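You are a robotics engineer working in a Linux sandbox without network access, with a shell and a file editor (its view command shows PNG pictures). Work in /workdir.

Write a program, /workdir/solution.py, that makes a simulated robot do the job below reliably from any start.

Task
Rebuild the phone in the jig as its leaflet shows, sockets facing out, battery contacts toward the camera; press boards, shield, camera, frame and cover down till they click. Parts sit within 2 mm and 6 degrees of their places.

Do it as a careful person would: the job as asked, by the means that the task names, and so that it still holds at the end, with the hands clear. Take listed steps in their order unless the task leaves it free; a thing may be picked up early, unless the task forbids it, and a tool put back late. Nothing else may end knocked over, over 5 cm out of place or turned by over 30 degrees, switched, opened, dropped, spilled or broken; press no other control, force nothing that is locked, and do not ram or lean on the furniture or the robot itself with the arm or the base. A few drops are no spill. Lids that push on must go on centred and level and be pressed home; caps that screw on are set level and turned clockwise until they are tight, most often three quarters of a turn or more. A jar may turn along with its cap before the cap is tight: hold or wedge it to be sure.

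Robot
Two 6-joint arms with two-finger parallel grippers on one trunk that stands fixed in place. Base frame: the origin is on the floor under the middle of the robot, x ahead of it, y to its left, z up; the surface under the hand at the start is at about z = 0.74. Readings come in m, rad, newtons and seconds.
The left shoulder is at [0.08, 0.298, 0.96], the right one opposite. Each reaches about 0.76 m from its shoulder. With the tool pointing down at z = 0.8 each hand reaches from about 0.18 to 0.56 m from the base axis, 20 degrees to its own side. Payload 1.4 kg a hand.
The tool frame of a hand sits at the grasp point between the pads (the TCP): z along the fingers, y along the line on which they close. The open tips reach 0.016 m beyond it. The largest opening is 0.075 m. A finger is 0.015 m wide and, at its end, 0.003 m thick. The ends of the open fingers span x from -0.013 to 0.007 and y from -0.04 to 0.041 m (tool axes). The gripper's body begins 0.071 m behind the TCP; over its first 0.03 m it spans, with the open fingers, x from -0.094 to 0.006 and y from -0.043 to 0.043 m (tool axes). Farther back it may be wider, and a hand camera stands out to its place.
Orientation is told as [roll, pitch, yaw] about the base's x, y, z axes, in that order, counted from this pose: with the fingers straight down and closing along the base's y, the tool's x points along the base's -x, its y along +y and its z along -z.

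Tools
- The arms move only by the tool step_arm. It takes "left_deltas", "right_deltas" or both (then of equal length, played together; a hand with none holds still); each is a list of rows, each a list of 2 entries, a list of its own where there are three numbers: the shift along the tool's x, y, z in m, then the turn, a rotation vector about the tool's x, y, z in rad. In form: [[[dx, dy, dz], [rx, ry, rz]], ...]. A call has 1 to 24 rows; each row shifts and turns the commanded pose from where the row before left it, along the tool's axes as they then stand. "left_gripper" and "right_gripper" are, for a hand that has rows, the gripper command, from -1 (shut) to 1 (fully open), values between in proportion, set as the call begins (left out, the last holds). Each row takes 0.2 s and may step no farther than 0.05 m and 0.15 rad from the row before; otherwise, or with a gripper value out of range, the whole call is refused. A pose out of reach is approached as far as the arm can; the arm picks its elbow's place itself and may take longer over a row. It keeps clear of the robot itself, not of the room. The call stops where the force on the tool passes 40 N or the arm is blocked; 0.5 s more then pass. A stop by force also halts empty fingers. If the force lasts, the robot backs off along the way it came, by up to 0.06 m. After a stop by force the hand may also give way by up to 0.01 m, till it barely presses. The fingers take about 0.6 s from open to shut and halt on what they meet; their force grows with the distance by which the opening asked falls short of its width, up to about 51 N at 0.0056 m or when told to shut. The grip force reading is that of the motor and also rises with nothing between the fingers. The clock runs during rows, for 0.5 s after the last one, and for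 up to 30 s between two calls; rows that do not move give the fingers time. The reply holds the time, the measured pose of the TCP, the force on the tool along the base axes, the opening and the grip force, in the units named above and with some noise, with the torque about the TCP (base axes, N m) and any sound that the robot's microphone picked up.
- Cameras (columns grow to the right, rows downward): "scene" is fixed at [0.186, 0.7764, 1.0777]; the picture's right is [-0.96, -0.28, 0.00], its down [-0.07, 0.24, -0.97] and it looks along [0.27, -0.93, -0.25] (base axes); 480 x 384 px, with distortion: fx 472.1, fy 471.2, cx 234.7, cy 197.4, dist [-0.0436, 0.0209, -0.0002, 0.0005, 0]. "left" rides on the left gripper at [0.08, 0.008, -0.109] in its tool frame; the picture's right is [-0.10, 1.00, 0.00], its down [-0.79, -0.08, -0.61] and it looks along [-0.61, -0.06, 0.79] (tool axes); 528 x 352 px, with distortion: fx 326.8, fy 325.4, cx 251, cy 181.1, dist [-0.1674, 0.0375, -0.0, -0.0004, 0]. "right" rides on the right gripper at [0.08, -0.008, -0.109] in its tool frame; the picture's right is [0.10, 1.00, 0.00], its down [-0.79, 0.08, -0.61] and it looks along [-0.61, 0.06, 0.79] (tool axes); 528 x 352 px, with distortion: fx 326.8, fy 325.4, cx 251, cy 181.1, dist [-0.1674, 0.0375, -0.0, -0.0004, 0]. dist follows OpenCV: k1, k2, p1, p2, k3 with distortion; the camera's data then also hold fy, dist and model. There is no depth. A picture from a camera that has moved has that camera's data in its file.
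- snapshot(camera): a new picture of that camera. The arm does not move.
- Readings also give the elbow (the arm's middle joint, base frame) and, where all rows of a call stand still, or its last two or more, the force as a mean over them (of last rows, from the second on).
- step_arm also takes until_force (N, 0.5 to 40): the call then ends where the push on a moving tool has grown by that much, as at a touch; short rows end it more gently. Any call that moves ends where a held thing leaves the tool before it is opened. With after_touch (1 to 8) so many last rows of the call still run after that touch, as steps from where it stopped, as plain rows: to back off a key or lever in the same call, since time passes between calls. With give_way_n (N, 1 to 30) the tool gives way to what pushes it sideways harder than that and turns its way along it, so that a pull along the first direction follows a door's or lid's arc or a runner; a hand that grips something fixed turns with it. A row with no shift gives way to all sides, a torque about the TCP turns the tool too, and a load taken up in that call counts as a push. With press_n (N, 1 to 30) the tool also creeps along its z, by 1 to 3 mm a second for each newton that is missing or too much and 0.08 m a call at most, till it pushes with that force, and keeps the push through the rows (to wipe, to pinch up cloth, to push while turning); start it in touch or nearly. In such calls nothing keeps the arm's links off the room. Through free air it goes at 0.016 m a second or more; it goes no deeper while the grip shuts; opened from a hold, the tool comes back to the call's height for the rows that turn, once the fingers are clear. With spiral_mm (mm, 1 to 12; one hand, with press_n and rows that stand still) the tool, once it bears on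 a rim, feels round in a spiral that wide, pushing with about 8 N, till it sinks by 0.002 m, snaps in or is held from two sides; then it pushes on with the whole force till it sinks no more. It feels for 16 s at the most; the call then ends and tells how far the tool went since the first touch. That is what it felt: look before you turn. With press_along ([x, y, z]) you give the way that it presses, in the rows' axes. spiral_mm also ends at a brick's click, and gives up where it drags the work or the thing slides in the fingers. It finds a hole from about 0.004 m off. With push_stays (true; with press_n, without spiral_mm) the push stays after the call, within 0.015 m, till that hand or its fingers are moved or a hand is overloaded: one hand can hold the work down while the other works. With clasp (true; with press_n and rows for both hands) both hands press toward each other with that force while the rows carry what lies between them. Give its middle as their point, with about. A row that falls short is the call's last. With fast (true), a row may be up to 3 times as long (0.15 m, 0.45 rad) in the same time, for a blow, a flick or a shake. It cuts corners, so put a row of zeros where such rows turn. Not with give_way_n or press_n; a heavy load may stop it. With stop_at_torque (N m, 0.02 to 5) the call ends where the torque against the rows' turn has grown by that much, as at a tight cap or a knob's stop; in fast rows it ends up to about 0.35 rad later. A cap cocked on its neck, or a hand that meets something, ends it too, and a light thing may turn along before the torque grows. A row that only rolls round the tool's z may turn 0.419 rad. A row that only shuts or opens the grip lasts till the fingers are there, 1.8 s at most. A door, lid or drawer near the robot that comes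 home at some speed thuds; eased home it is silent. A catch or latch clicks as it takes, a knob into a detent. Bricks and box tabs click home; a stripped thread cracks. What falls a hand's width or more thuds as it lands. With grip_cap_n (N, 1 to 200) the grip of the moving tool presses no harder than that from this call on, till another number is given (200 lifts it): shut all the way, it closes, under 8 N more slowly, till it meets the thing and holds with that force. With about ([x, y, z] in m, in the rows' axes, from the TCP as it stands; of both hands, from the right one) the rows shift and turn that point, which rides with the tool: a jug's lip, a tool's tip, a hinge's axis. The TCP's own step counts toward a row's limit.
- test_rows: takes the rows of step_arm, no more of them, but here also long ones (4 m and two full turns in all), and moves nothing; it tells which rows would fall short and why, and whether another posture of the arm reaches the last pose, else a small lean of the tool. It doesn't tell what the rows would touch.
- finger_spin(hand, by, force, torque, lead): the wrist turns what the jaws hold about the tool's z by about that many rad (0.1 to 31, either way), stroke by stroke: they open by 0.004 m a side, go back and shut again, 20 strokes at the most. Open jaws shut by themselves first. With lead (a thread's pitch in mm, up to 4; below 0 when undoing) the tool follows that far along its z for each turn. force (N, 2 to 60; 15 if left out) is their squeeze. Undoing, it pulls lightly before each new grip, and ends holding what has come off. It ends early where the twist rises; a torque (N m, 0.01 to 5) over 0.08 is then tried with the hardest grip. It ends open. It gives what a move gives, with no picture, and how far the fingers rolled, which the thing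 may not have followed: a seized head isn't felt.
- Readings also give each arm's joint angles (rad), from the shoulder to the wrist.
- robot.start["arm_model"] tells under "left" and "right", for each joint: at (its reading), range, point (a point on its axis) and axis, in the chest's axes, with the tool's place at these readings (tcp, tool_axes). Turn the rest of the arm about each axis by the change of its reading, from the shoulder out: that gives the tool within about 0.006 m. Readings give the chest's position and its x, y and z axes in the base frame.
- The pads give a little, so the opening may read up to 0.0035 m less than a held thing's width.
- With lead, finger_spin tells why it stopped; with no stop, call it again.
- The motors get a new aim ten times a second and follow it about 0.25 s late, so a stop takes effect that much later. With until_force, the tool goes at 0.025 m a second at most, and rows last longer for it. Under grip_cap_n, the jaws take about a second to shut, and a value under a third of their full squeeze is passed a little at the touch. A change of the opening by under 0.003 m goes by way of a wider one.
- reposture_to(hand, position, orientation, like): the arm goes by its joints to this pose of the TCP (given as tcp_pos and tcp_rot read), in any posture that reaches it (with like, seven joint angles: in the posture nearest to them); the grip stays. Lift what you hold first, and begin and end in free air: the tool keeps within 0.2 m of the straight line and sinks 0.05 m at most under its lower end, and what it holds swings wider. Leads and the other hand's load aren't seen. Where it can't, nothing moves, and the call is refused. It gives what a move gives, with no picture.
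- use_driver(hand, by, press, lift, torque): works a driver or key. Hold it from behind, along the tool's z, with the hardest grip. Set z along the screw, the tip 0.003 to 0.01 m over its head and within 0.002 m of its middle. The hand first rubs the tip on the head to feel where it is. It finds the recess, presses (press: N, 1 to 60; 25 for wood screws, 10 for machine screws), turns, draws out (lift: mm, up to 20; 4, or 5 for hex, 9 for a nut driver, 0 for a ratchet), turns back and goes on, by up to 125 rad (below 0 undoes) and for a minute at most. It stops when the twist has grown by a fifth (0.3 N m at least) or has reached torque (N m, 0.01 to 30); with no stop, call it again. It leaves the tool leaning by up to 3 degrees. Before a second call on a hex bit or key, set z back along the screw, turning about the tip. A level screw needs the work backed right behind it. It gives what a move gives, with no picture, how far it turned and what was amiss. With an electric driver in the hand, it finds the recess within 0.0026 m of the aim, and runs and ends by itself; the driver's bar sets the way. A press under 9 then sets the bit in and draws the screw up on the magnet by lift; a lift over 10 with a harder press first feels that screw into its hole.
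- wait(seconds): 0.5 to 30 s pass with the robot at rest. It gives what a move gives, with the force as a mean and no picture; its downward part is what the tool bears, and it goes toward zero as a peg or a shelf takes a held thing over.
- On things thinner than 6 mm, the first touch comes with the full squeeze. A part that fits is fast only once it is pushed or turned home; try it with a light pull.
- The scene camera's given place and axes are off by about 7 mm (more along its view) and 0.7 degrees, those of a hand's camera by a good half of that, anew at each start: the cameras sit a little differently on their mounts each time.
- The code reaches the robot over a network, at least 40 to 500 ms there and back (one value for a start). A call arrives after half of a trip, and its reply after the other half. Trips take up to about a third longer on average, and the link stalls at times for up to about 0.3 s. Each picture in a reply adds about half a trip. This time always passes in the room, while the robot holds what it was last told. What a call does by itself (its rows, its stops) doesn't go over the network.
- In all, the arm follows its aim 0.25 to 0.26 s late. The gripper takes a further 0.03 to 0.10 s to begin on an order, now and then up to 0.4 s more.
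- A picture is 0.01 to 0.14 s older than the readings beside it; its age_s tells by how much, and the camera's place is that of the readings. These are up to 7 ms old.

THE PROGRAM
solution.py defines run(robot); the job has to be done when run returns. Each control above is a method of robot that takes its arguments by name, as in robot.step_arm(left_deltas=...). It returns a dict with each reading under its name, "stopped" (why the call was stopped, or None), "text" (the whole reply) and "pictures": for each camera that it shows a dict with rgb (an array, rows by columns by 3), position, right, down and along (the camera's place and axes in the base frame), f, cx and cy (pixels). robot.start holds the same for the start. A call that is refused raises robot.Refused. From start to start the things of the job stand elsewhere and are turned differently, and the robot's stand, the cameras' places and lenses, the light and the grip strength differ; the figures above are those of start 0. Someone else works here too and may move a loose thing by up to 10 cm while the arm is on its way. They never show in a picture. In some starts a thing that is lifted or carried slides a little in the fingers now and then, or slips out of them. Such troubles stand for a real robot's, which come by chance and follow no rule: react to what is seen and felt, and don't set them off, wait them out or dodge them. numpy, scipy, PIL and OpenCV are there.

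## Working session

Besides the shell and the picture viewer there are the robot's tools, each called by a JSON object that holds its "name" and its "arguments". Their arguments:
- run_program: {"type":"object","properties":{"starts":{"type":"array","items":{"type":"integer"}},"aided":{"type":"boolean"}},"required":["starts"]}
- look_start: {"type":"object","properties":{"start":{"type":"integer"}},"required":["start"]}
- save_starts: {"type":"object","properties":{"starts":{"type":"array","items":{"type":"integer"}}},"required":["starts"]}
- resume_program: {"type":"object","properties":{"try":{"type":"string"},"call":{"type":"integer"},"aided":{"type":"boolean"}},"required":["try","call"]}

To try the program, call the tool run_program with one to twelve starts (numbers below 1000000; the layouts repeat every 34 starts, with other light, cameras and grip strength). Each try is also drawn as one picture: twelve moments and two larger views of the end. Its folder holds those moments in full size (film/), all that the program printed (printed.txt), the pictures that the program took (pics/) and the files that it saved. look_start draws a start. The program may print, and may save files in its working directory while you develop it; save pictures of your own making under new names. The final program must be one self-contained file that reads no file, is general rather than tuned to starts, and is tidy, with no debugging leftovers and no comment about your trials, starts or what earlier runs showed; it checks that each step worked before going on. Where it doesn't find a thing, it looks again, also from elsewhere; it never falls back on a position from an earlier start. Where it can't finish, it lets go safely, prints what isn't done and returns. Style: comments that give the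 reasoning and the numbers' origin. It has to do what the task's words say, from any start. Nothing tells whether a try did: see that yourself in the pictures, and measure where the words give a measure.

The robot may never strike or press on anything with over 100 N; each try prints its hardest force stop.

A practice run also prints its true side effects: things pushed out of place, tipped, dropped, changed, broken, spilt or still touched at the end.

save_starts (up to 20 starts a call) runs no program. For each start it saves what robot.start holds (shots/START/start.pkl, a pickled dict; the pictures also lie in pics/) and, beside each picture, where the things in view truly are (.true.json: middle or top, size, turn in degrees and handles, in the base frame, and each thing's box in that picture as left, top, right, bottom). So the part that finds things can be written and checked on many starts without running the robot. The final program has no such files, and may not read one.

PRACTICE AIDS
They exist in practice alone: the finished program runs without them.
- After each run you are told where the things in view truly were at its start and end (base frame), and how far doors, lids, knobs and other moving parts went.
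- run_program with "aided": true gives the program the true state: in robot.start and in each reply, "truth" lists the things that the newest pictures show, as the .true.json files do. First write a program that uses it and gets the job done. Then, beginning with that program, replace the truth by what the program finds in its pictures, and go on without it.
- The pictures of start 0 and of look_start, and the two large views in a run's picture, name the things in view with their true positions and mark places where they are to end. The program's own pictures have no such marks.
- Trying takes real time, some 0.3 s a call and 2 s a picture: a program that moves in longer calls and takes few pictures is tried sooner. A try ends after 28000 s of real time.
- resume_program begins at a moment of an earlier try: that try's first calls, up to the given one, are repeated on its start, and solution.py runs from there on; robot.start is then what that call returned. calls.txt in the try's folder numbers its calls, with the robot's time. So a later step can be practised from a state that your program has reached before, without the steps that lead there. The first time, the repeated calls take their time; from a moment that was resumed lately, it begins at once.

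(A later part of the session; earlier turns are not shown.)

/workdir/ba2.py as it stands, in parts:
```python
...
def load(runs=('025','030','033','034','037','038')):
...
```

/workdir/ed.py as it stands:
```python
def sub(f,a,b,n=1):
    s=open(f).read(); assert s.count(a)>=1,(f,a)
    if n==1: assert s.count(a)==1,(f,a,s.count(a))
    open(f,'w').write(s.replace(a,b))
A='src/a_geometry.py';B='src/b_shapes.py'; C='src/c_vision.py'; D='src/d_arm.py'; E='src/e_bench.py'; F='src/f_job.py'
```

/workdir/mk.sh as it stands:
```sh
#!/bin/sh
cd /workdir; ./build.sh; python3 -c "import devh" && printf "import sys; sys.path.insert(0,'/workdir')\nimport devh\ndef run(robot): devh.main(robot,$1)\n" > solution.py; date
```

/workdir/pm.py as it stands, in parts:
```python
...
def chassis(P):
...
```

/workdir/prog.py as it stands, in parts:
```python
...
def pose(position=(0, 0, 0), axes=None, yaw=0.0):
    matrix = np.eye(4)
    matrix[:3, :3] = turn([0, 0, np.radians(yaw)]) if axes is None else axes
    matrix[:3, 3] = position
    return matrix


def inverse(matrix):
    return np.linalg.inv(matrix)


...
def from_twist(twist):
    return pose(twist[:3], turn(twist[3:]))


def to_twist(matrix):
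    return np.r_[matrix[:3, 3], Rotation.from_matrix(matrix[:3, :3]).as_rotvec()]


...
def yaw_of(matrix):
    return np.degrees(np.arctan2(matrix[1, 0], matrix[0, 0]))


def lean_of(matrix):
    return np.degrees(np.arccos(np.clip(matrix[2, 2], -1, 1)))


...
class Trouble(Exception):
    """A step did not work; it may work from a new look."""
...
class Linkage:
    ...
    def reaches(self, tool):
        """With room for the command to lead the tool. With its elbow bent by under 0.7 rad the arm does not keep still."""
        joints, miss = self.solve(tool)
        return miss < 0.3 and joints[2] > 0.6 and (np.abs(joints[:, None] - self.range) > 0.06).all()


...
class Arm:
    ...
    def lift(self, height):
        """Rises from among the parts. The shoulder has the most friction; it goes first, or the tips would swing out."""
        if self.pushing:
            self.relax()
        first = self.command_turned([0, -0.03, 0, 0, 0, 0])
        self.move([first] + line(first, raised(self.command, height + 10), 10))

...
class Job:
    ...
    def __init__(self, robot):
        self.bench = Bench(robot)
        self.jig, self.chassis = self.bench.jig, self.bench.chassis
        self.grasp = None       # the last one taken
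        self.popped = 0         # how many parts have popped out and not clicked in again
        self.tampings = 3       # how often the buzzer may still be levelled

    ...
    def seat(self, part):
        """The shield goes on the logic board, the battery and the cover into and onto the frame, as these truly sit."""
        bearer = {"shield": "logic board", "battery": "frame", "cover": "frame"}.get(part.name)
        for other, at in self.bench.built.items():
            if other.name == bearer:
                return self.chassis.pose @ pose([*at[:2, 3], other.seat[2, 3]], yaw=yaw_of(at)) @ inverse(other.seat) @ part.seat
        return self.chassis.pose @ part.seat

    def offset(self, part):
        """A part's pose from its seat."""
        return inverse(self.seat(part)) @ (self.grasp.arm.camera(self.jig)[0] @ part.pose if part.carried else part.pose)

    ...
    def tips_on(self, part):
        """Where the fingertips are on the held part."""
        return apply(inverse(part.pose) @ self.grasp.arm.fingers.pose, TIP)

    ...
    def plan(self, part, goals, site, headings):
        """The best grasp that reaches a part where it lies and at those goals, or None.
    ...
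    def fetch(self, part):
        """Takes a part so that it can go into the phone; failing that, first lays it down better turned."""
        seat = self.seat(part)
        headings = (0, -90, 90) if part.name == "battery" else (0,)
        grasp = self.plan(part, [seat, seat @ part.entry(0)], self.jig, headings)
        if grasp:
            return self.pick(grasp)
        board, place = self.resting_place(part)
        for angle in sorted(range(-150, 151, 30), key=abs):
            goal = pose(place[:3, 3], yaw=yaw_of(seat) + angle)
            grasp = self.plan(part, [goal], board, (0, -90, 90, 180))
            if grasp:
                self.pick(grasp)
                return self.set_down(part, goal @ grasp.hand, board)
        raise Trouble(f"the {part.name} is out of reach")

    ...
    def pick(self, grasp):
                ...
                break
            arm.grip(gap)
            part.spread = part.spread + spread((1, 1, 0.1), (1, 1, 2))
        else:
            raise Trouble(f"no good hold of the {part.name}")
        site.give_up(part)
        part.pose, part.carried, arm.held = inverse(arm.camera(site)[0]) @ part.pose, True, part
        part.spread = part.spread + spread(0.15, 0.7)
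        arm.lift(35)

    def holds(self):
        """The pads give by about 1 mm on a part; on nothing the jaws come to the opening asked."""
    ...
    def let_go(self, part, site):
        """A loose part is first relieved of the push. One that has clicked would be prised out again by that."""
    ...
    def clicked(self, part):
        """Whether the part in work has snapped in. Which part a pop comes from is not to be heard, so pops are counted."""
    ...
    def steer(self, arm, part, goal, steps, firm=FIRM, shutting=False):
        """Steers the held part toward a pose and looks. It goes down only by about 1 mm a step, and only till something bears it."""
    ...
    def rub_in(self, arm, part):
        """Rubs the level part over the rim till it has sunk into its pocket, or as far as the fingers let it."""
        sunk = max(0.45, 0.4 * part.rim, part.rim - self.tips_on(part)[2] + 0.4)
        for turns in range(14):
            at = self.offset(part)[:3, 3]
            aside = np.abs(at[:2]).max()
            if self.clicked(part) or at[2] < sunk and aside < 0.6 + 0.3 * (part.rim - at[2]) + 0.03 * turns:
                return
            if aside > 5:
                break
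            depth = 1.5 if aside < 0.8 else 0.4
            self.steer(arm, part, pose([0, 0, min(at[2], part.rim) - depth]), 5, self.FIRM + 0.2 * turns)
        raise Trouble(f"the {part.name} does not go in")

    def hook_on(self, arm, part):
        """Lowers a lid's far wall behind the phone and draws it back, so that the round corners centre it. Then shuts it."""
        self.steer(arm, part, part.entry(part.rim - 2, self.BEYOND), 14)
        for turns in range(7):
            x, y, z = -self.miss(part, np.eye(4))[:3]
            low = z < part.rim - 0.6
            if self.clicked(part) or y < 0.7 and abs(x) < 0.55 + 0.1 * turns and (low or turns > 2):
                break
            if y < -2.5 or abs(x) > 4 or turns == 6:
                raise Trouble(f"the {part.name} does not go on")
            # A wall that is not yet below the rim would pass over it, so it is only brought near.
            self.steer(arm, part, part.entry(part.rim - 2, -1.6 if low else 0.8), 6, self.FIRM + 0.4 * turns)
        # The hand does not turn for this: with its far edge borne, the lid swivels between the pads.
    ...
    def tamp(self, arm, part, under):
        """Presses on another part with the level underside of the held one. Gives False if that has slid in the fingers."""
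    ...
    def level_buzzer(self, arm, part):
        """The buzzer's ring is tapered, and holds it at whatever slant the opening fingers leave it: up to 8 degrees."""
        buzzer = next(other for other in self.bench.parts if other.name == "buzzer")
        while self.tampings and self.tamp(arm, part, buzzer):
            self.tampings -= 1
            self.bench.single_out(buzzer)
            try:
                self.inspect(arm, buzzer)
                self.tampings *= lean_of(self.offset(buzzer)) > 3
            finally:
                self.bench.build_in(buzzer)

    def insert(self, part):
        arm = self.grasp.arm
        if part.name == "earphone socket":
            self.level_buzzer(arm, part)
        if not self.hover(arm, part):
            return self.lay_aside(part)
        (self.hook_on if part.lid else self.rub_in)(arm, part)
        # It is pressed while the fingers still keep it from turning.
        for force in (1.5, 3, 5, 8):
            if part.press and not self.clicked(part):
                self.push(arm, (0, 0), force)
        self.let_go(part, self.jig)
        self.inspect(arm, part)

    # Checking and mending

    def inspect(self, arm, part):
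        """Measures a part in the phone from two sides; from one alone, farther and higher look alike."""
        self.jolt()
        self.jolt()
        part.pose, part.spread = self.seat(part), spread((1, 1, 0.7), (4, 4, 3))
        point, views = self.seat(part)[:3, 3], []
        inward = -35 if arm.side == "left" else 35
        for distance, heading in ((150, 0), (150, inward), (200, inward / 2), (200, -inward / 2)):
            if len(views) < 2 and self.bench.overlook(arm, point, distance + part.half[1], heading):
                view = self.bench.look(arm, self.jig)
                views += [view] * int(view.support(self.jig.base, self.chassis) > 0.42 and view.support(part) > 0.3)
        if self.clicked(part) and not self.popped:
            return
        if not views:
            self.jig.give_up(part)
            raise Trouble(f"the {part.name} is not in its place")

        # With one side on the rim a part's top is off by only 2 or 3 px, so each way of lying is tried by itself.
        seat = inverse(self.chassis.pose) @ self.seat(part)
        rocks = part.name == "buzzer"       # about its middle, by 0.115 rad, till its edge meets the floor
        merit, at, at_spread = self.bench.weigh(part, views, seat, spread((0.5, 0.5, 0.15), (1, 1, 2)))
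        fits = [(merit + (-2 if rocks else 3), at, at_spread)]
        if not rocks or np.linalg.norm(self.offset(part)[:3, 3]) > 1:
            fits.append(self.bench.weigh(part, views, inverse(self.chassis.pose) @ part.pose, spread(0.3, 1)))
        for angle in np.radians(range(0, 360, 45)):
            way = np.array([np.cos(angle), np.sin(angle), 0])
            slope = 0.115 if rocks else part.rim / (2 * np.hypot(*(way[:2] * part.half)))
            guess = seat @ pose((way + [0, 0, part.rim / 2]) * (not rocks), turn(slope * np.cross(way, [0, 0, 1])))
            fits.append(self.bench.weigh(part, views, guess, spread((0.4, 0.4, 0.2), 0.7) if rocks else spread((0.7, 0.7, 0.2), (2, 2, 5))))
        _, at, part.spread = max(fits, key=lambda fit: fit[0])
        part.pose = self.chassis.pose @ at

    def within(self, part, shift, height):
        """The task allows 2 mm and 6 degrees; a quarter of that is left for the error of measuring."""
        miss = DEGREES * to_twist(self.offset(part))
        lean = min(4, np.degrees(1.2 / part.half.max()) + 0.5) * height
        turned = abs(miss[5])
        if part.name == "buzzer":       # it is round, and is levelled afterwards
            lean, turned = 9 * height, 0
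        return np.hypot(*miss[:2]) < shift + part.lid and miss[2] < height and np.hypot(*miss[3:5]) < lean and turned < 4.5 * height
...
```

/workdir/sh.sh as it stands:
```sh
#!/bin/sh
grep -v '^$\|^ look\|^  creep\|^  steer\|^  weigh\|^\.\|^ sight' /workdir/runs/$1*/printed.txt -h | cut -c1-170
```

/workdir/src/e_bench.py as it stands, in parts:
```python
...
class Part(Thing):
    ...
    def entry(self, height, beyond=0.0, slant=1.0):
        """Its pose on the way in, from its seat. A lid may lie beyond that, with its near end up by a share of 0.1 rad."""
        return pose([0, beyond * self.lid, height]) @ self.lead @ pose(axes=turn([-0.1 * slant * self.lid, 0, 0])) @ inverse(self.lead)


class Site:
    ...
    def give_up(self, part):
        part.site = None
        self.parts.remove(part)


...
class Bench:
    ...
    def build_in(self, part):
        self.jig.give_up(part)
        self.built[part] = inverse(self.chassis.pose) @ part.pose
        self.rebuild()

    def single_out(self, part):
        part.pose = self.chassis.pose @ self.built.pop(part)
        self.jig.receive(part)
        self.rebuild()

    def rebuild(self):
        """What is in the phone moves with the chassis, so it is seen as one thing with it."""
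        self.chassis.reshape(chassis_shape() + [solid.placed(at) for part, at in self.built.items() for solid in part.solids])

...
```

```bash
cd /workdir; cat > e1.py <<'EOF'
from ed import *
sub(E,'''        self.jig.give_up(part)
        self.built[part] = inverse(self.chassis.pose) @ part.pose
        self.rebuild()
''','''        """A part that has clicked sits within 0.3 mm of its seat, which is closer than it can be measured."""
        self.jig.give_up(part)
        self.built[part] = part.seat if part.clicked else from_twist(0.7 * to_twist(inverse(self.chassis.pose @ part.seat) @ part.pose))
        self.rebuild()
''')
sub(E,'''        self.built[part] = part.seat if part.clicked else from_twist(0.7 * to_twist(inverse(self.chassis.pose @ part.seat) @ part.pose))
''','''        offset = to_twist(inverse(self.chassis.pose @ part.seat) @ part.pose)
        self.built[part] = part.seat @ from_twist(offset * (0 if part.clicked else 0.7))
''')
sub(F,'''        """The shield goes on the logic board, the battery and the cover into and onto the frame, as these truly sit."""
        bearer = {"shield": "logic board", "battery": "frame", "cover": "frame"}.get(part.name)
        for other, at in self.bench.built.items():
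            if other.name == bearer:
                return self.chassis.pose @ pose([*at[:2, 3], other.seat[2, 3]], yaw=yaw_of(at)) @ inverse(other.seat) @ part.seat
        return self.chassis.pose @ part.seat
''','''        return self.chassis.pose @ part.seat
''')
sub(F,'''        """Rubs the level part over the rim till it has sunk into its pocket, or as far as the fingers let it."""
        sunk = max(0.45, 0.4 * part.rim, part.rim - self.tips_on(part)[2] + 0.4)
        for turns in range(14):
            at = self.offset(part)[:3, 3]
            aside = np.abs(at[:2]).max()
            if self.clicked(part) or at[2] < sunk and aside < 0.6 + 0.3 * (part.rim - at[2]) + 0.03 * turns:
                return
            if aside > 5:
                break
            depth = 1.5 if aside < 0.8 else 0.4
            self.steer(arm, part, pose([0, 0, min(at[2], part.rim) - depth]), 5, self.FIRM + 0.2 * turns)
        raise Trouble(f"the {part.name} does not go in")
''','''        """Rubs the level part over the rim till it has sunk into its pocket, or as far as the fingers let it.

        The camera looks along y and judges that worst. So a part that stays on the rim is swept to and fro that way.
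        """
        sunk = max(0.45, 0.4 * part.rim, 1.07 * part.rim - self.tips_on(part)[2] + 0.3)
        aims, swept = [1.3, -1.3, 2.6, -2.6, 0, 0], 0
        aim = stays = 0
        for turns in range(16):
            x, y, z = self.offset(part)[:3, 3]
            aside = max(abs(x), abs(y) - swept)
            if self.clicked(part) or z < sunk and aside < 0.6 + 0.3 * (part.rim - z) + 0.03 * turns:
                return
            if aside > 5:
                break
            arrived = max(abs(x), abs(y - aim)) < 0.8
            stays += arrived and arm.force[2] > self.FIRM
            if swept or stays > 2:
                if not aims:
                    return
                aim = aims.pop(0)
                swept = max(swept, abs(aim))
            depth = 1.5 if arrived or swept else 0.4
            self.steer(arm, part, pose([0, aim, min(z, part.rim) - depth]), 5, self.FIRM + 0.2 * min(turns, 8))
        raise Trouble(f"the {part.name} does not go in")
''')
sub(F,'''        while self.tampings and self.tamp(arm, part, buzzer):
            self.tampings -= 1
            self.bench.single_out(buzzer)
            try:
                self.inspect(arm, buzzer)
                self.tampings *= lean_of(self.offset(buzzer)) > 3
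            finally:
                self.bench.build_in(buzzer)
''','''        while self.tampings:
            self.tampings -= 1
            if not self.tamp(arm, part, buzzer):
                return
            self.bench.single_out(buzzer)
            try:
                if self.inspect(arm, buzzer) and lean_of(self.offset(buzzer)) < 3:
                    self.tampings = 0
            finally:
                self.bench.build_in(buzzer)
''')
sub(F,'''        self.let_go(part, self.jig)
        self.inspect(arm, part)

    # Checking''','''        self.let_go(part, self.jig)
        self.check(arm, part)

    # Checking''')
sub(F,'''        """Measures a part in the phone from two sides; from one alone, farther and higher look alike."""''',
'''        """Measures a part in the phone from two sides; from one alone, farther and higher look alike. Gives whether it is there."""''')
sub(F,'''        if self.clicked(part) and not self.popped:
            return
        if not views:
            self.jig.give_up(part)
            raise Trouble(f"the {part.name} is not in its place")
''','''        if self.clicked(part) and not self.popped:
            return True
        if not views:
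            return False
''')
sub(F,'''        part.pose = self.chassis.pose @ at

''','''        part.pose = self.chassis.pose @ at
        return True

    def check(self, arm, part):
        if not self.inspect(arm, part):
            self.jig.give_up(part)
            raise Trouble(f"the {part.name} is not in its place")

''')
sub(F,'''        arm.lift(35)
        self.inspect(arm, part)
''','''        arm.lift(35)
        self.check(arm, part)
''')
sub(F,'''        grasp = self.plan(part, [seat, seat @ part.entry(0)], self.jig, headings)
        if grasp:
            return self.pick(grasp)
''','''        goals = [seat, seat @ part.entry(0)]
        errand = [self.seat(self.buzzer)] if part.name == "earphone socket" else []
        grasp = self.plan(part, goals + errand, self.jig, headings) or self.plan(part, goals, self.jig, headings)
        if grasp:
            return self.pick(grasp)
''')
sub(F,'''        buzzer = next(other for other in self.bench.parts if other.name == "buzzer")
''','''        buzzer = self.buzzer
''')
sub(F,'''        self.grasp = None       # the last one taken
''','''        self.buzzer = next(part for part in self.bench.parts if part.name == "buzzer")
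        self.grasp = None       # the last one taken
''')
sub(D,'by under 0.7 rad','by under 0.6 rad')
EOF
python3 e1.py; ./mk.sh ""; python3 - <<'EOF'
import pickle
L=pickle.load(open('/workdir/layouts.pkl','rb'))
print(type(L), len(L))
EOF
```

```text
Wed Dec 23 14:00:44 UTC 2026
<class 'dict'> 26
```

{"name": "run_program", "arguments": {"starts": [3], "aided": true}}

```text
start 3: the program ran to its end; ended at 849 s after 789 calls; force stops 0; side effects: none; picture: runs/039_start3/film.png
truly, at the start (base frame, m): blue earphone socket middle [0.535, 0.149, 0.756], turned -102.0 degrees; round gold buzzer motor middle [0.515, 0.055, 0.756], turned -102.0 degrees; black ringer speaker middle [0.474, 0.082, 0.756], turned -102.0 degrees; slim black battery middle [0.433, -0.29, 0.757], turned 31.0 degrees; teal logic board middle [0.585, 0.128, 0.756], turned -102.0 degrees; silver shield cover middle [0.585, 0.047, 0.753], turned -102.0 degrees; square camera module middle [0.525, 0.102, 0.758], turned -102.0 degrees; green port board middle [0.487, 0.145, 0.756], turned -102.0 degrees; white middle frame middle [0.498, -0.198, 0.755], turned -59.0 degrees; red back cover middle [0.543, -0.278, 0.755], turned -59.0 degrees; cracked display middle [0.503, 0.353, 0.756], turned -90.0 degrees; black spares board middle [0.503, 0.353, 0.747], turned -90.0 degrees; white parts board middle [0.537, 0.092, 0.747], turned -102.0 degrees; stripped grey chassis middle [0.573, -0.052, 0.767], turned -90.0 degrees; grey parts board middle [0.498, -0.252, 0.749], turned -59.0 degrees; red scrap tray middle [0.628, 0.338, 0.75], turned -90.0 degrees
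truly, at the end (base frame, m): blue earphone socket middle [0.619, -0.035, 0.77], turned -90.0 degrees; round gold buzzer motor middle [0.619, -0.069, 0.77], turned -90.0 degrees; black ringer speaker middle [0.524, -0.066, 0.77], turned -90.0 degrees; slim black battery middle [0.557, -0.048, 0.77], turned -90.0 degrees; teal logic board middle [0.582, -0.052, 0.77], turned -90.0 degrees; silver shield cover middle [0.596, -0.041, 0.771], turned -88.0 degrees; square camera module middle [0.619, -0.052, 0.771], turned -90.0 degrees; green port board middle [0.525, -0.042, 0.77], turned -90.0 degrees; white middle frame middle [0.573, -0.052, 0.77], turned -90.0 degrees; red back cover middle [0.573, -0.052, 0.773], turned -90.0 degrees; black spares board middle [0.503, 0.353, 0.747], turned -90.0 degrees; grey parts board middle [0.498, -0.252, 0.749], turned -59.0 degrees
```

```bash
cd /workdir; ./sh.sh 039
```

```text
===== logic board
pick[6] logic board left 0 50
picked[25] tip [-0.1  0.8  1. ] rot [-0.   0.1  0.1] 15.0
hover[34]  edge [-0.4 -0.5  0.7 -0.6  0.4  0.4] F [-0.9 -0.3  0. ] tips [12.9 15.6  1. ] 15.0
   [35] t=55.3  ['heard: snap']
rubbed[35]  edge [ 1.1  1.2  0.4  0.1 -0.1  0.1] F [ 6.6 -6.5  2.3] tips [12.9 15.6  1. ] 15.0
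INSPECT[41] logic board [ 0.1 -0.1  0.1 -0.6 -0.3 -0. ] sd [0.2 0.3 0.2 0.2 0.2 0.3] True 0
   TRUTH[41] logic board xy [-0.   0.2] yaw 0.0 tilt 0 [0.768, 0.772] chassis [0.573, -0.052, 0.767] -90.0
===== shield
pick[41] shield left 0 50
picked[62] tip [-0.3  0.6  0.8] rot [ 0.4 -0.2 -0.4] 19.3
hover[77]  edge [ 0.7  0.6  3.6 -0.   1.1  0.2] F [-1.4  1.8  0.5] tips [ 0.1 -0.1  0.6] 19.3
rubbed[88]  edge [0.1 0.3 0.6 0.1 0.8 0.6] F [ 1.3 -2.9  0.8] tips [ 0.  -0.2  0.6] 19.3
   [89] t=107.5  ['heard: snap']
   [90] t=108.7  ['heard: pop']
INSPECT[95] shield [-0.1 -0.2 -0.1  0.  -0.2  1.4] sd [0.2 0.3 0.1 0.5 0.5 1.1] True 1
   TRUTH[95] shield xy [-1.  -0.6] yaw 2.0 tilt 0 [0.77, 0.772] chassis [0.573, -0.052, 0.767] -90.0
TOUCH[95] shield
TOUCH[129] logic board
   [154] t=183.0  ['heard: snap']
===== camera
pick[156] camera left 0 50
picked[181] tip [-0.   0.6  2.1] rot [-0.   0.2  0.4] 10.8
hover[190]  edge [ 0.6 -0.1  3.3  0.3 -0.3  0.1] F [ 1.9 -1.6 -0.4] tips [-0.   0.7  1.9] 10.8
   [197] t=232.5  ['heard: snap']
rubbed[197]  edge [-0.1  0.4 -0.2  0.5 -0.   0.1] F [-7.6  6.1  3.4] tips [-0.   0.7  1.9] 10.8
INSPECT[203] camera [ 0.2  0.2 -0.1  0.4 -1.5  0.3] sd [0.3 0.4 0.2 1.2 1.4 2.1] True 0
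   TRUTH[203] camera xy [-0.  -0.1] yaw 1.0 tilt 0 [0.767, 0.775] chassis [0.573, -0.052, 0.767] -90.0
===== buzzer
pick[203] buzzer right 0 40
picked[242] tip [0.1 0.2 1.6] rot [-1.  -0.8 -0.7] 9.7
hover[253]  edge [0.2 0.  2.1 0.4 0.6 0.2] F [-0.9 -0.1  0.4] tips [0.1 0.3 1.6] 9.7
rubbed[257]  edge [-0.1 -0.1  0.4 -0.2  0.7  0.3] F [-5.7 -3.2  1.6] tips [0.1 0.3 1.6] 9.7
INSPECT[264] buzzer [-0.3  0.2  0.2  4.5  4.6 -0. ] sd [0.2 0.2 0.2 0.6 0.6 0.8] False 0
   TRUTH[264] buzzer xy [-0.1  0.3] yaw 0.0 tilt 4 [0.768, 0.773] chassis [0.573, -0.052, 0.767] -90.0
===== earphone socket
pick[264] earphone socket left 0 50
picked[278] tip [ 0.  -1.4  1.7] rot [-0.3 -0.  -0.4] 7.8
TAMP[278]
   TRUTH[278] buzzer xy [-0.1  0.3] yaw 0.0 tilt 4 [0.768, 0.773] chassis [0.573, -0.052, 0.767] -90.0
hover[309]  edge [ 0.4  0.1  5.3 -0.1  0.2  0.2] F [0.3 0.2 0. ] tips [ 0.  -1.2  1.6] 7.8
TAMPED[318]
INSPECT[322] buzzer [-0.4 -0.8 -0.2  0.2 -0.1  0. ] sd [0.3 0.4 0.1 0.9 0.9 2. ] False 0
   TRUTH[322] buzzer xy [-0.1  0.3] yaw 0.0 tilt 0 [0.767, 0.772] chassis [0.573, -0.052, 0.767] -90.0
hover[338]  edge [ 0.3  0.9  5.  -0.3  0.3  0.4] F [ 1.8 -0.8  0.9] tips [ 0.1 -1.1  1.6] 7.8
rubbed[348]  edge [ 0.2 -0.5  0.3  0.5  0.1  0.5] F [ 1.4 -2.   3.3] tips [ 0.1 -1.1  1.6] 7.8
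INSPECT[355] earphone socket [ 0.4  0.4  0.  -0.1 -0.1  0.8] sd [0.3 0.3 0.1 0.7 0.9 1.6] False 0
   TRUTH[355] earphone socket xy [0.6 0.6] yaw 0.0 tilt 0 [0.767, 0.772] chassis [0.573, -0.052, 0.767] -90.0
   TRUTH[355] buzzer xy [-0.1  0.3] yaw 0.0 tilt 0 [0.767, 0.772] chassis [0.573, -0.052, 0.767] -90.0
===== port board
pick[355] port board left 0 35
picked[370] tip [-0.2 -0.3  2.1] rot [-0.4 -1.   0.1] 7.8
hover[385]  edge [-0.5 -0.2  3.2 -0.3  0.3  0.1] F [-2.7  1.6  1.6] tips [ 0.4 -0.8  1.6] 7.8
   [393] t=445.7  ['heard: snap']
rubbed[393]  edge [-0.2 -0.   0.3 -0.3 -0.1  0.1] F [-6.7  3.8  0.8] tips [ 0.4 -0.9  1.5] 7.8
INSPECT[399] port board [0.1 0.3 0.  1.4 0.7 0.6] sd [0.2 0.3 0.3 0.7 0.7 0.8] True 0
   TRUTH[399] port board xy [-0.5 -0. ] yaw 0.0 tilt 0 [0.767, 0.772] chassis [0.573, -0.052, 0.767] -90.0
   TRUTH[399] buzzer xy [-0.1  0.3] yaw 0.0 tilt 0 [0.767, 0.772] chassis [0.573, -0.052, 0.767] -90.0
===== speaker
pick[399] speaker left 0 40
picked[414] tip [-0.1 -2.   3. ] rot [-1.1 -0.6  0.2] 15.9
hover[429]  edge [0.6 0.4 6.1 0.1 0.3 0. ] F [-6.7  7.8  1.1] tips [-0.1 -1.9  2.8] 15.9
rubbed[458]  edge [-0.   0.8  0.6  0.3 -0.  -0.4] F [ 1.8 -2.6  1.8] tips [-0.2 -1.9  2.8] 15.9
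INSPECT[465] speaker [ 0.2 -0.  -0.  -0.1 -0.1 -0.1] sd [0.2 0.2 0.1 0.7 0.7 1.3] False 0
   TRUTH[465] speaker xy [-0.  0.] yaw 0.0 tilt 0 [0.767, 0.772] chassis [0.573, -0.052, 0.767] -90.0
   TRUTH[465] buzzer xy [-0.1  0.3] yaw 0.0 tilt 0 [0.767, 0.772] chassis [0.573, -0.052, 0.767] -90.0
===== frame
pick[465] frame right 0 30
picked[482] tip [ 0.   0.1 -0.5] rot [-0.  -1.   0.4] 58.0
hover[499]  edge [-1.2  2.8  3.5 -6.3 -0.2  0.3] F [ 4.1  2.1 -1.1] tips [ -0.  -27.8  -0.5] 58.0
hooked[544]  edge [ 0.  -0.6 -0.5 -2.4 -0.1  0. ] F [2.8 2.  2.8] tips [  0.  -27.8  -0.7] 58.0
   [545] t=592.6  ['heard: pop']
   [546] t=593.8  ['heard: snap']
INSPECT[552] frame [ 0.   0.1 -0.1  0.2  0.   0.1] sd [0.2 0.2 0.1 0.1 0.1 0.2] True 1
   TRUTH[552] frame xy [-0.1  0.1] yaw 0.0 tilt 0 [0.766, 0.774] chassis [0.573, -0.052, 0.767] -90.0
   TRUTH[552] buzzer xy [-0.1 -0.7] yaw -1.0 tilt 0 [0.767, 0.772] chassis [0.573, -0.052, 0.767] -90.0
TOUCH[552] frame
TOUCH[577] camera
   [588] t=642.7  ['heard: snap']
===== battery
pick[591] battery right -90 20
picked[604] tip [-0.8  0.1  3.5] rot [-0.3 -0.8  0.2] 44.9
SETDOWN[604]
pick[618] battery right 0 30
picked[630] tip [ 0.  -2.2  2.7] rot [ 0.   0.2 -0. ] 38.9
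hover[640]  edge [-0.7 -0.9  7.1 -0.5 -0.2 -0.4] F [ 0.4 -1.1 -1. ] tips [-0.  -1.7  2.6] 38.9
rubbed[682]  edge [ 0.8 -1.4  4.1  0.9 -0.4 -0. ] F [-3.9 -3.2  2. ] tips [-0.1 -1.3  2.2] 38.9
INSPECT[689] battery [-0.6 -0.3  1.   1.4  0.3 -0.4] sd [0.2 0.2 0.1 0.2 0.3 0.3] False 0
   TRUTH[689] battery xy [-0.6 -0.4] yaw 0.0 tilt 0 [0.767, 0.774] chassis [0.573, -0.052, 0.767] -90.0
   TRUTH[689] buzzer xy [-0.1 -0.7] yaw 0.0 tilt 0 [0.767, 0.772] chassis [0.573, -0.052, 0.767] -90.0
===== cover
pick[689] cover right 0 30
picked[717] tip [ 0.  -1.2  1.5] rot [ 0.3  0.9 -0.2] 58.0
hover[734]  edge [-1.1  3.9  7.2 -6.2 -0.1  0. ] F [ 5.4  3.7 -0.2] tips [ -0.1 -28.7   1.3] 58.0
hooked[780]  edge [ 0.2 -0.3 -0.7 -3.2 -0.3 -0.1] F [4.3 1.3 1.3] tips [ -0.2 -28.6   1.1] 58.0
   [782] t=837.2  ['heard: snap']
INSPECT[788] cover [ 0.4 -0.7  0.1 -0.5 -0.  -0.2] sd [0.1 0.1 0.2 0.1 0.2 0.1] True 0
   TRUTH[788] cover xy [-0.1  0.1] yaw 0.0 tilt 0 [0.771, 0.775] chassis [0.573, -0.052, 0.767] -90.0
   TRUTH[788] buzzer xy [-0.1 -0.7] yaw 0.0 tilt 0 [0.767, 0.772] chassis [0.573, -0.052, 0.767] -90.0
END calls 789 real 1223
```

View /workdir/runs/039_start3/film.png

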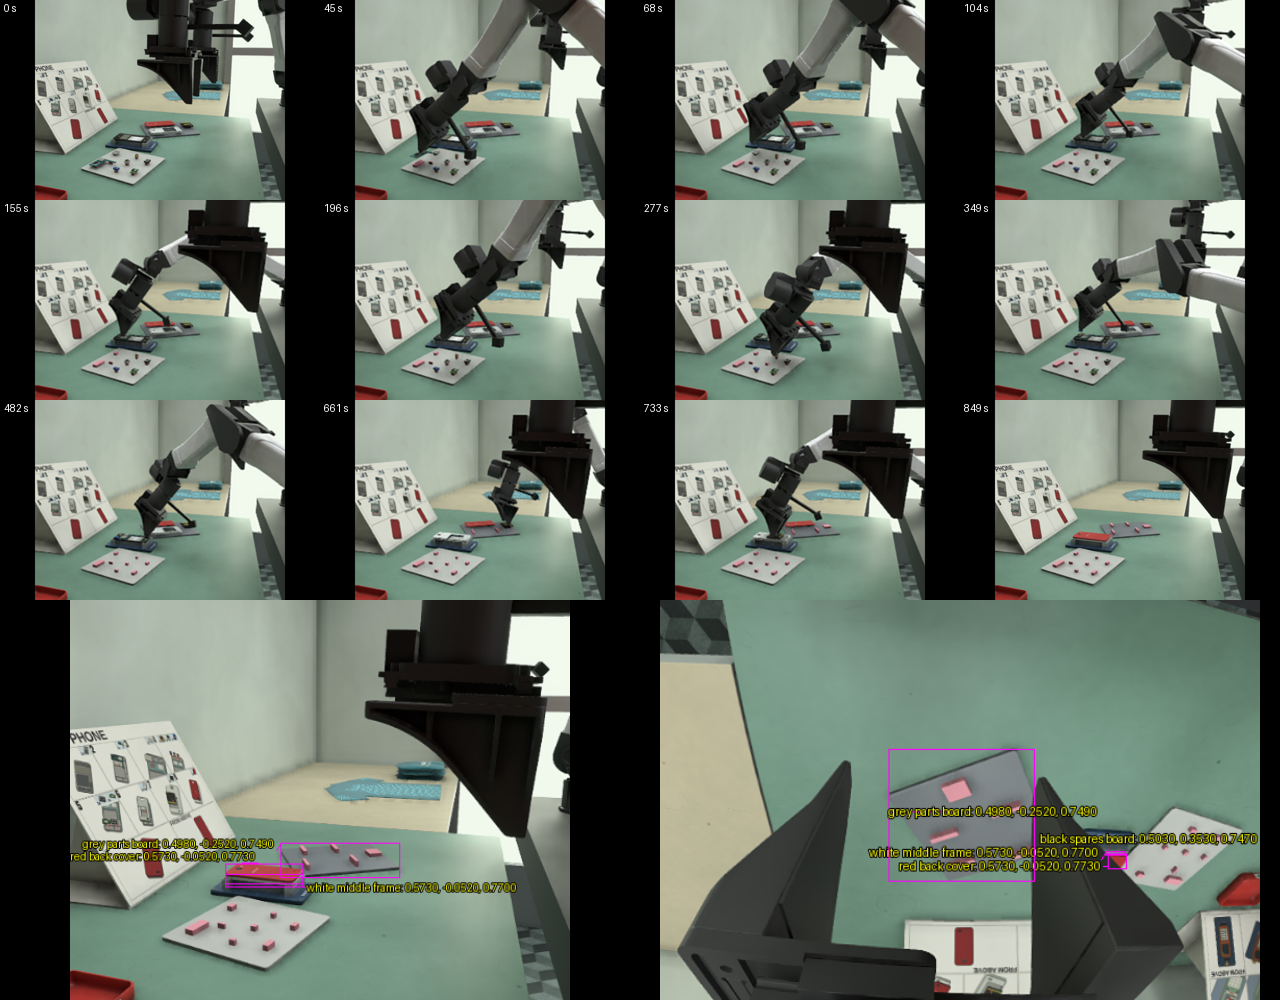

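```bash
cd /workdir; grep -v '^$' runs/039_start3/printed.txt > /tmp/p.txt; awk '/^hover\[77\]/,/===== camera/' /tmp/p.txt | cut -c1-260; sed -n '86,92p' runs/039_start3/calls.txt | cut -c1-200
```

```text
hover[77]  edge [ 0.7  0.6  3.6 -0.   1.1  0.2] F [-1.4  1.8  0.5] tips [ 0.1 -0.1  0.6] 19.3
 look[83] l 0.4s q0.62 d [0.1 0.  0.1 0.1 0.  0.1] jig0.49 cha0.65 fin0.68 shi0.55
.look[83]  edge [0.1 0.3 2.2 0.2 1.1 0.5] F [-0.4  1.   0.6] tips [ 0.  -0.2  0.6] 19.3
  steer[83] (0.7 0.6 3.6|-1.8 -1.3 0.5) (0.6 0.4 3.3|1.1 1.7 0.4) (0.2 -0.2 2.0|-4.3 -2.9 1.2) (0.6 -0.3 2.2|-1.9 -1.3 0.7) (0.3 -0.2 1.9|0.4 -0.8 1.4) (0.3 -0.3 2.0|-1.0 -0.4 0.6)
 look[88] l 0.4s q0.61 d [-0.2  0.   0.   0.  -0.   0. ] jig0.49 cha0.65 fin0.66 shi0.53
.look[88]  edge [0.1 0.3 0.6 0.1 0.8 0.6] F [ 1.3 -2.9  0.8] tips [ 0.  -0.2  0.6] 19.3
  steer[88] (0.1 0.3 2.2|-1.0 -0.4 0.6) (0.1 0.6 2.0|-0.4 -1.3 1.1) (0.2 0.6 1.0|2.4 1.9 0.9) (-0.1 0.5 0.7|-0.9 -1.7 1.8) (0.1 0.3 0.5|2.9 1.2 0.8)
rubbed[88]  edge [0.1 0.3 0.6 0.1 0.8 0.6] F [ 1.3 -2.9  0.8] tips [ 0.  -0.2  0.6] 19.3
   [89] t=107.5  ['heard: snap']
.push[89] [0 0] 1.5 edge [ 0.   0.1 -0.5  0.   0.7  0.6] F [ 0.9 -1.3  1.7] tips [ 0.  -0.2  0.6] 19.3
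   [90] t=108.7  ['heard: pop']
 look[93] l 0.4s q0.66 d [-0.   0.4 -0.8 -0.2  0.2  0.2] jig0.54 cha0.68 shi0.81 fin0.82
 look[95] l 0.4s q0.65 d [-0.1  0.4  0.1  0.  -0.  -0. ] jig0.55 cha0.68 shi0.89 fin0.79
  weigh 36.3 [-0.1 -0.2 -0.1  0.  -0.2  1.4]
  weigh 36.4 [-0.1 -0.2 -0.1  0.1 -0.1  1.9]
  weigh 12.2 [ 0.2 -1.1  0.6  0.4 -4.7 -1.1]
  weigh 11.9 [ 0.1  0.   0.7  6.1 -2.3 -2.8]
  weigh 12.9 [-0.2  0.3  0.7  7.2 -0.3  1. ]
  weigh 14.6 [-0.6  0.   0.7  5.8  1.9  3.6]
  weigh 2.9 [-0.7 -0.9  0.9  0.4  4.6 -0.1]
  weigh 0.7 [-0.6 -0.6  1.  -4.8  3.9 -1. ]
  weigh 10.9 [-0.5 -0.   0.9 -8.8 -0.4  0.7]
  weigh 6.2 [ 0.  -1.3  0.8 -2.6 -4.7  0. ]
INSPECT[95] shield [-0.1 -0.2 -0.1  0.  -0.2  1.4] sd [0.2 0.3 0.1 0.5 0.5 1.1] True 1
   TRUTH[95] shield xy [-1.  -0.6] yaw 2.0 tilt 0 [0.77, 0.772] chassis [0.573, -0.052, 0.767] -90.0
TOUCH[95] shield
 sight[98] right jig True (array([581., -42., 764.]), -88.1)
 look[100] r 0.3s q0.63 d [-0.3 -2.9 -0.7 -0.6  0.5 -0.2] jig0.60 cha0.64 fin0.49
  creep[111] (3.9 1.2 15.0) (-0.6 -1.4 -1.8) (-0.4 -1.4 -3.0) (0.4 -0.9 -1.7) (0.4 -1.0 -1.7) (-0.2 -1.1 -3.2) (-0.3 -1.2 -3.6) (-1.7 -2.1 -3.3) (-0.9 -1.5 -2.4) (-0.6 -1.0 -1.7) (0.6 -0.3 -0.1) rot [-0.   0.3 -0. ]
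 look[112] r 0.2s q0.68 d [-0.5 -1.9 -0.4 -0.1 -0.3  0.3] jig0.65 cha0.68 fin0.65
  creep[117] (0.0 -2.1 3.0) (0.7 -1.6 4.0) (2.7 -0.2 4.1) (2.0 -0.2 3.2) (0.0 -1.2 0.4) (0.2 -1.0 0.9) rot [ 0.5 -0.1 -0. ]
 look[118] r 0.3s q0.67 d [-0.   0.  -0.2 -0.   0.  -0. ] jig0.72 cha0.67 fin0.66
  creep[123] (0.1 -0.9 2.7) (-0.2 0.8 2.5) (-0.3 0.8 2.5) (0.1 0.8 2.6) (1.0 1.2 1.8) (0.3 0.9 -0.5) rot [ 0.7 -0.1  0.1]
.push[124] [0 0] 3 [-1.9 -0.6  3.1]
.push[125] [0 0] 5 [-2.7 -1.1  6.8]
.push[126] [0 0] 8 [-2.6 -2.   9.9]
.push[127] [0 0] 11 [-2.4 -1.4 12.4]
TOUCH[129] logic board
 look[131] r 0.3s q0.66 d [-0.1  0.5 -0.2 -0.   0.   0. ] jig0.62 cha0.66 fin0.67
  creep[136] (2.8 0.9 22.0) (2.5 0.6 12.2) (0.7 -0.7 2.5) (-0.9 -1.9 -0.9) (-0.6 -0.5 -0.6) rot [ 0.6  0.1 -0. ]
 look[137] r 0.4s q0.68 d [ 0.3  0.1  0.5  0.1 -0.   0. ] jig0.67 cha0.68 fin0.64
  creep[140] (-0.4 -0.6 3.4) (-0.7 -1.1 -0.1) (-0.6 -1.0 -0.2) (-0.5 -1.0 -0.2) rot [ 0.4  0.3 -0.1]
 look[141] r 0.3s q0.66 d [-0.4  0.   0.4  0.1 -0.1  0.1] jig0.70 cha0.66 fin0.63
  creep[151] (-0.9 -1.0 2.0) (1.9 1.4 2.6) (2.2 1.1 2.4) (2.2 1.0 2.1) (2.1 1.3 2.1) (1.8 1.1 1.7) (1.9 0.9 1.2) (2.0 0.8 1.5) (1.9 0.9 1.3) (1.8 0.9 0.9) (1.5 0.4 1.7) rot [ 0.6 -0.4  0.5]
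.push[152] [0 0] 3 [-3.7 -1.2  5.6]
.push[153] [0 0] 5 [-0.4  0.6  8.4]
   [154] t=183.0  ['heard: snap']
.push[154] [0 0] 8 [-3.9 -2.2 10.6]
===== camera
86 104.7 s step_arm
87 105.5 s step_arm
88 105.6 s snapshot
89 107.5 s step_arm
90 108.7 s step_arm
91 110.1 s step_arm
92 112.2 s step_arm
```

```bash
cd /workdir; awk '/^hover\[499\]/,/^INSPECT\[552/' /tmp/p.txt | cut -c1-330; echo; awk '/^hover\[640\]/,/^INSPECT\[689/' /tmp/p.txt | cut -c1-260
```

```text
hover[499]  edge [-1.2  2.8  3.5 -6.3 -0.2  0.3] F [ 4.1  2.1 -1.1] tips [ -0.  -27.8  -0.5] 58.0
 look[506] r 0.5s q0.57 d [-0.1  0.1 -0.  -0.   0.2  0. ] jig0.62 cha0.54 fin0.85 fra0.66
.look[506]  edge [-0.6  3.   0.5 -6.2 -0.2  0.2] F [3.6 2.3 0.1] tips [ -0.  -27.8  -0.6] 58.0
  steer[506] (-1.2 2.8 3.5|-2.0 4.2 -1.1) (-1.1 3.0 3.3|-1.9 2.9 -1.0) (-1.8 5.0 4.6|-3.7 7.9 -0.3) (-1.1 4.2 3.4|-3.4 5.0 -0.5) (-0.7 4.0 2.1|0.8 -2.7 -0.4) (-0.6 4.2 2.4|-1.7 1.2 -0.5) (-0.1 3.1 0.5|-2.2 3.7 0.1)
 look[513] r 0.4s q0.56 d [ 0.4 -0.1  0.1 -0.  -0.2 -0.1] jig0.65 cha0.49 fin0.85 fra0.70
.look[513]  edge [ 0.7  0.2  0.8 -6.8 -0.2 -0.5] F [ 1.6  1.3 -0.8] tips [ -0.  -27.8  -0.6] 58.0
  steer[513] (-0.6 3.0 0.5|-2.2 3.7 0.1) (0.4 1.1 0.4|-2.4 3.0 -0.2) (0.5 1.0 0.3|-1.4 1.3 -1.1) (0.6 -0.1 0.0|2.0 -6.1 -0.6) (0.6 0.0 0.6|-1.0 1.2 -0.3) (0.9 -0.2 0.8|-2.5 4.7 0.0) (0.7 -0.5 0.3|-1.3 1.6 -0.8)
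 look[520] r 0.5s q0.56 d [-0.1  0.  -0.1 -0.  -0.  -0.1] jig0.68 cha0.47 fin0.84 fra0.72
.look[520]  edge [ 0.3 -0.7  1.1 -7.  -0.2 -0.4] F [ 3.3  0.4 -1.1] tips [ -0.  -27.8  -0.6] 58.0
  steer[520] (0.7 0.2 0.8|-1.3 1.6 -0.8) (0.6 -0.7 0.7|1.5 -4.0 -1.4) (0.6 -0.6 1.0|-0.9 0.3 -1.3) (0.3 -0.7 1.2|1.0 -1.3 -1.1) (0.3 -0.8 1.3|0.1 -0.6 -0.3) (0.3 -1.1 1.0|-0.4 3.4 -1.3) (0.2 -1.0 1.2|-0.3 3.3 -1.1)
 look[528] r 0.4s q0.57 d [ 0.5 -0.5  0.  -0.  -0.1 -0.1] jig0.68 cha0.47 fin0.84 fra0.75
.look[528]  edge [ 0.1 -0.7 -0.5 -5.5 -0.2 -0. ] F [2.7 0.8 0.5] tips [  0.  -27.7  -0.6] 58.0
  steer[528] (0.3 -0.7 1.1|-0.3 3.3 -1.1) (0.2 -0.9 0.4|1.5 -2.9 -1.1) (0.3 -1.0 0.7|-1.1 3.8 -0.7) (-0.3 -1.0 0.4|2.1 -1.3 -0.3) (-0.2 -1.1 0.5|-0.8 2.9 0.4) (-0.2 -1.3 -0.7|-1.5 4.5 0.0) (-0.3 -1.6 -2.6|-1.8 4.8 -0.4) (-0.4 -1.5 -2.8|-0.7 2.7 0.5)
 look[536] r 0.4s q0.57 d [ 0.5 -0.1  0.5 -0.  -0.1 -0.1] jig0.68 cha0.47 fin0.84 fra0.78
.look[536]  edge [ 0.  -0.7 -0.5 -5.1 -0.2 -0.1] F [-1.7 -1.5 -0.7] tips [  0.  -27.7  -0.7] 58.0
  steer[536] (0.1 -0.7 -0.5|-0.7 2.7 0.5) (0.1 -0.9 -0.8|-0.9 2.9 -0.2) (-0.1 -0.9 -0.8|2.0 -2.3 0.1) (-0.2 -1.0 -0.7|-1.1 1.3 -0.2) (-0.1 -1.0 -0.8|-0.3 2.2 -0.7) (-0.1 -1.1 -1.7|2.5 -3.4 -0.5) (0.0 -1.2 -1.6|-0.1 0.2 -0.5) (0.1 -1.2 -1.8|1.4 -1.7 -0.7)
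 look[544] r 0.4s q0.63 d [ 0.6 -0.2  0.3  0.  -0.1 -0.1] jig0.66 cha0.58 fin0.83 fra0.79
.look[544]  edge [ 0.  -0.6 -0.5 -2.4 -0.1  0. ] F [2.8 2.  2.8] tips [  0.  -27.8  -0.7] 58.0
  steer[544] (0.0 -0.7 -0.5|1.4 -1.7 -0.7) (-0.1 -0.9 -1.0|4.7 -5.8 0.4) (-0.1 -1.0 -1.0|0.4 1.0 0.6) (-0.3 -0.9 -1.6|-1.5 4.4 1.6) (-0.4 -0.9 -1.9|-0.4 0.2 1.5) (-0.3 -1.1 -2.1|-0.9 1.0 1.7) (-0.1 -1.2 -4.0|-1.1 3.1 1.4) (0.0 -1.4 -4.9|-1.9 2.9 2.8)
hooked[544]  edge [ 0.  -0.6 -0.5 -2.4 -0.1  0. ] F [2.8 2.  2.8] tips [  0.  -27.8  -0.7] 58.0
   [545] t=592.6  ['heard: pop']
.push[545] [0 0] 1.5 edge [-0.1 -1.  -2.7 -2.6 -0.1  0.1] F [-3.2 -2.7  2.4] tips [  0.  -27.8  -0.7] 58.0
   [546] t=593.8  ['heard: snap']
.push[546] [0 0] 3 edge [-0.2 -0.9 -4.6 -2.6 -0.1  0.1] F [-1.4 -1.4  2.6] tips [  0.  -27.8  -0.7] 58.0
 look[550] r 0.4s q0.70 d [-1.  -1.  -1.  -0.1  0.  -0.2] jig0.62 cha0.72 fra0.72 fin0.80
 look[552] r 0.4s q0.61 d [-0.1 -0.5 -0.2  0.  -0.1  0. ] jig0.64 cha0.66 fra0.55 fin0.78
  weigh 213.6 [ 0.   0.1 -0.1  0.2  0.   0.1]
  weigh 214.6 [-0.   0.2 -0.2  0.2  0.   0.1]
  weigh 178.8 [ 0.2 -0.2  0.3  0.  -0.1  0.2]
  weigh 181.7 [ 0.2 -0.1  0.3  0.1 -0.1  0.2]
  weigh 182.0 [ 0.2 -0.1  0.2  0.1 -0.1  0.2]
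  weigh 181.8 [ 0.2 -0.1  0.2  0.1 -0.1  0.2]
  weigh 180.4 [ 0.2 -0.2  0.3  0.1 -0.1  0.2]
  weigh 176.8 [ 0.2 -0.2  0.3  0.  -0.1  0.2]
  weigh 175.1 [ 0.3 -0.2  0.4  0.  -0.1  0.2]
  weigh 176.0 [ 0.3 -0.2  0.3  0.  -0.1  0.2]
INSPECT[552] frame [ 0.   0.1 -0.1  0.2  0.   0.1] sd [0.2 0.2 0.1 0.1 0.1 0.2] True 1

hover[640]  edge [-0.7 -0.9  7.1 -0.5 -0.2 -0.4] F [ 0.4 -1.1 -1. ] tips [-0.  -1.7  2.6] 38.9
 look[646] r 0.4s q0.53 d [-0.4  0.1  0.3  0.1  0.  -0. ] jig0.53 cha0.52 fin0.75 bat0.72
.look[646]  edge [-0.4  0.4  7.1 -0.1 -0.4 -0.2] F [-3.5 -2.2  1.4] tips [-0.  -1.6  2.5] 38.9
  steer[646] (-0.7 -0.9 7.1|1.1 0.4 -1.0) (0.3 -0.6 6.9|0.7 -0.4 0.2) (0.3 -0.7 6.9|0.4 -0.9 0.8) (0.1 -0.6 6.7|1.9 -3.2 0.1) (-0.6 1.2 7.6|-1.2 1.8 0.6) (-0.1 0.6 6.8|2.1 -3.6 1.4)
 look[652] r 0.4s q0.56 d [ 0.4 -0.   0.4  0.  -0.1  0. ] jig0.53 cha0.59 fin0.76 bat0.72
.look[652]  edge [-0.8  1.3  6.9  0.2 -0.3 -0.1] F [-3.8 -2.4  2.1] tips [ 0.  -1.6  2.4] 38.9
  steer[652] (-0.4 0.4 7.1|2.1 -3.6 1.4) (-0.3 0.4 7.1|1.9 -2.4 1.0) (-0.3 0.3 7.1|2.0 -1.7 -0.0) (-0.5 0.3 7.2|-0.5 -0.5 0.5) (-0.5 0.3 7.0|0.7 0.5 1.5) (-0.9 0.8 6.7|2.3 -3.9 2.1)
 look[658] r 0.5s q0.54 d [-0.1 -0.   0.   0.1 -0.  -0.1] jig0.54 cha0.54 fin0.75 bat0.73
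.look[658]  edge [-0.8  1.3  6.8  0.4 -0.3 -0. ] F [2.  2.1 2.9] tips [ 0.  -1.5  2.4] 38.9
  steer[658] (-0.8 1.3 6.9|2.3 -3.9 2.1) (-0.6 1.7 7.1|-2.1 2.5 2.3) (-0.8 1.5 6.9|0.6 -0.5 2.2) (-0.7 1.4 6.8|-1.0 1.3 1.6) (-0.9 1.6 7.3|-1.1 1.6 2.2) (-0.8 1.4 6.9|-2.0 2.1 2.9)
 look[664] r 0.4s q0.53 d [ 0.3  0.1  0.5  0.  -0.1 -0.1] jig0.53 cha0.53 fin0.76 bat0.72
.look[664]  edge [-0.7  1.1  6.9  0.5 -0.4 -0.1] F [-1.6 -1.6  1.3] tips [ 0.  -1.5  2.4] 38.9
  steer[664] (-0.8 1.3 6.8|-2.0 2.1 2.9) (-0.6 1.3 6.8|1.0 -1.3 0.5) (-0.6 1.2 6.9|-1.4 1.3 2.3) (-0.6 1.2 6.7|0.1 -1.5 2.0) (-0.5 1.1 6.8|-0.1 1.8 2.2) (-0.6 0.7 6.4|1.5 -1.7 1.3)
 look[670] r 0.4s q0.57 d [-0.   0.1  0.1  0.1 -0.  -0. ] jig0.54 cha0.59 fin0.76 bat0.75
.look[670]  edge [-0.3  0.5  6.9  0.6 -0.4 -0.1] F [-1.6 -0.5  1.4] tips [-0.  -1.4  2.3] 38.9
  steer[670] (-0.7 1.1 6.9|1.5 -1.7 1.3) (-0.6 1.1 6.9|0.1 -0.8 1.8) (-0.6 1.2 7.6|-3.4 7.1 2.9) (-0.7 1.1 7.3|-1.3 0.6 1.4) (-0.6 1.0 7.2|-2.5 4.3 1.0) (-0.2 0.7 6.9|0.4 -1.6 1.4)
 look[676] r 0.4s q0.61 d [ 0.2 -0.2  0.1 -0.  -0.1 -0. ] jig0.52 cha0.68 fin0.76 bat0.88
.look[676]  edge [-0.3  0.3  6.6  1.5 -0.4 -0.1] F [3.6 3.6 3.4] tips [-0.  -1.3  2.2] 38.9
  steer[676] (-0.3 0.5 6.9|0.4 -1.6 1.4) (-0.3 0.4 7.0|-0.8 1.2 3.2) (-0.3 0.4 6.9|-2.0 2.6 2.6) (-0.6 0.1 6.7|-1.7 1.2 3.1) (-0.5 0.2 6.7|-2.1 4.3 3.9) (-0.5 0.1 6.5|-3.5 3.7 3.4)
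 look[682] r 0.4s q0.61 d [ 0.  -0.2  0.6 -0.  -0.1 -0.1] jig0.53 cha0.68 fin0.75 bat0.89
.look[682]  edge [ 0.8 -1.4  4.1  0.9 -0.4 -0. ] F [-3.9 -3.2  2. ] tips [-0.1 -1.3  2.2] 38.9
  steer[682] (-0.3 0.3 6.6|-3.5 3.7 3.4) (-0.4 0.4 6.4|-0.2 -0.4 2.4) (-0.4 0.4 6.6|-0.9 2.3 3.5) (-0.3 0.3 6.5|-1.8 2.2 2.9) (0.7 -2.0 4.0|-2.5 3.5 2.9) (0.7 -2.0 3.6|3.1 -4.0 2.0)
rubbed[682]  edge [ 0.8 -1.4  4.1  0.9 -0.4 -0. ] F [-3.9 -3.2  2. ] tips [-0.1 -1.3  2.2] 38.9
 look[687] r 0.4s q0.67 d [-0.4 -0.7 -0.4 -0.1  0.  -0.1] jig0.57 cha0.69 bat0.78 fin0.84
 look[689] r 0.3s q0.54 d [-0.3  0.1 -0.2 -0.  -0.1 -0. ] jig0.55 cha0.49 bat0.72 fin0.81
  weigh 99.3 [-0.4  0.3  0.2  1.4 -0.4 -0.6]
  weigh 122.6 [-0.6 -0.3  1.   1.4  0.3 -0.4]
  weigh -10.3 [ 1.1 -0.6  3.3  0.9 -9.3 -0.6]
  weigh 20.2 [ 0.5 -0.3  3.2  6.1 -4.4 -2.8]
  weigh 36.1 [ 0.   0.3  3.3  8.1 -0.8 -1.3]
  weigh 21.1 [-0.2 -0.1  3.2  6.8  1.3 -0.8]
  weigh -11.0 [-0.6 -1.1  3.2  1.1  8.  -0. ]
  weigh -16.6 [-0.1 -0.2  3.4 -5.7  2.   1.4]
  weigh -10.7 [ 0.1 -0.2  3.4 -5.8  1.   0.8]
  weigh -6.6 [ 0.8 -0.5  3.5 -5.3 -0.5 -0.8]
INSPECT[689] battery [-0.6 -0.3  1.   1.4  0.3 -0.4] sd [0.2 0.2 0.1 0.2 0.3 0.3] False 0
```

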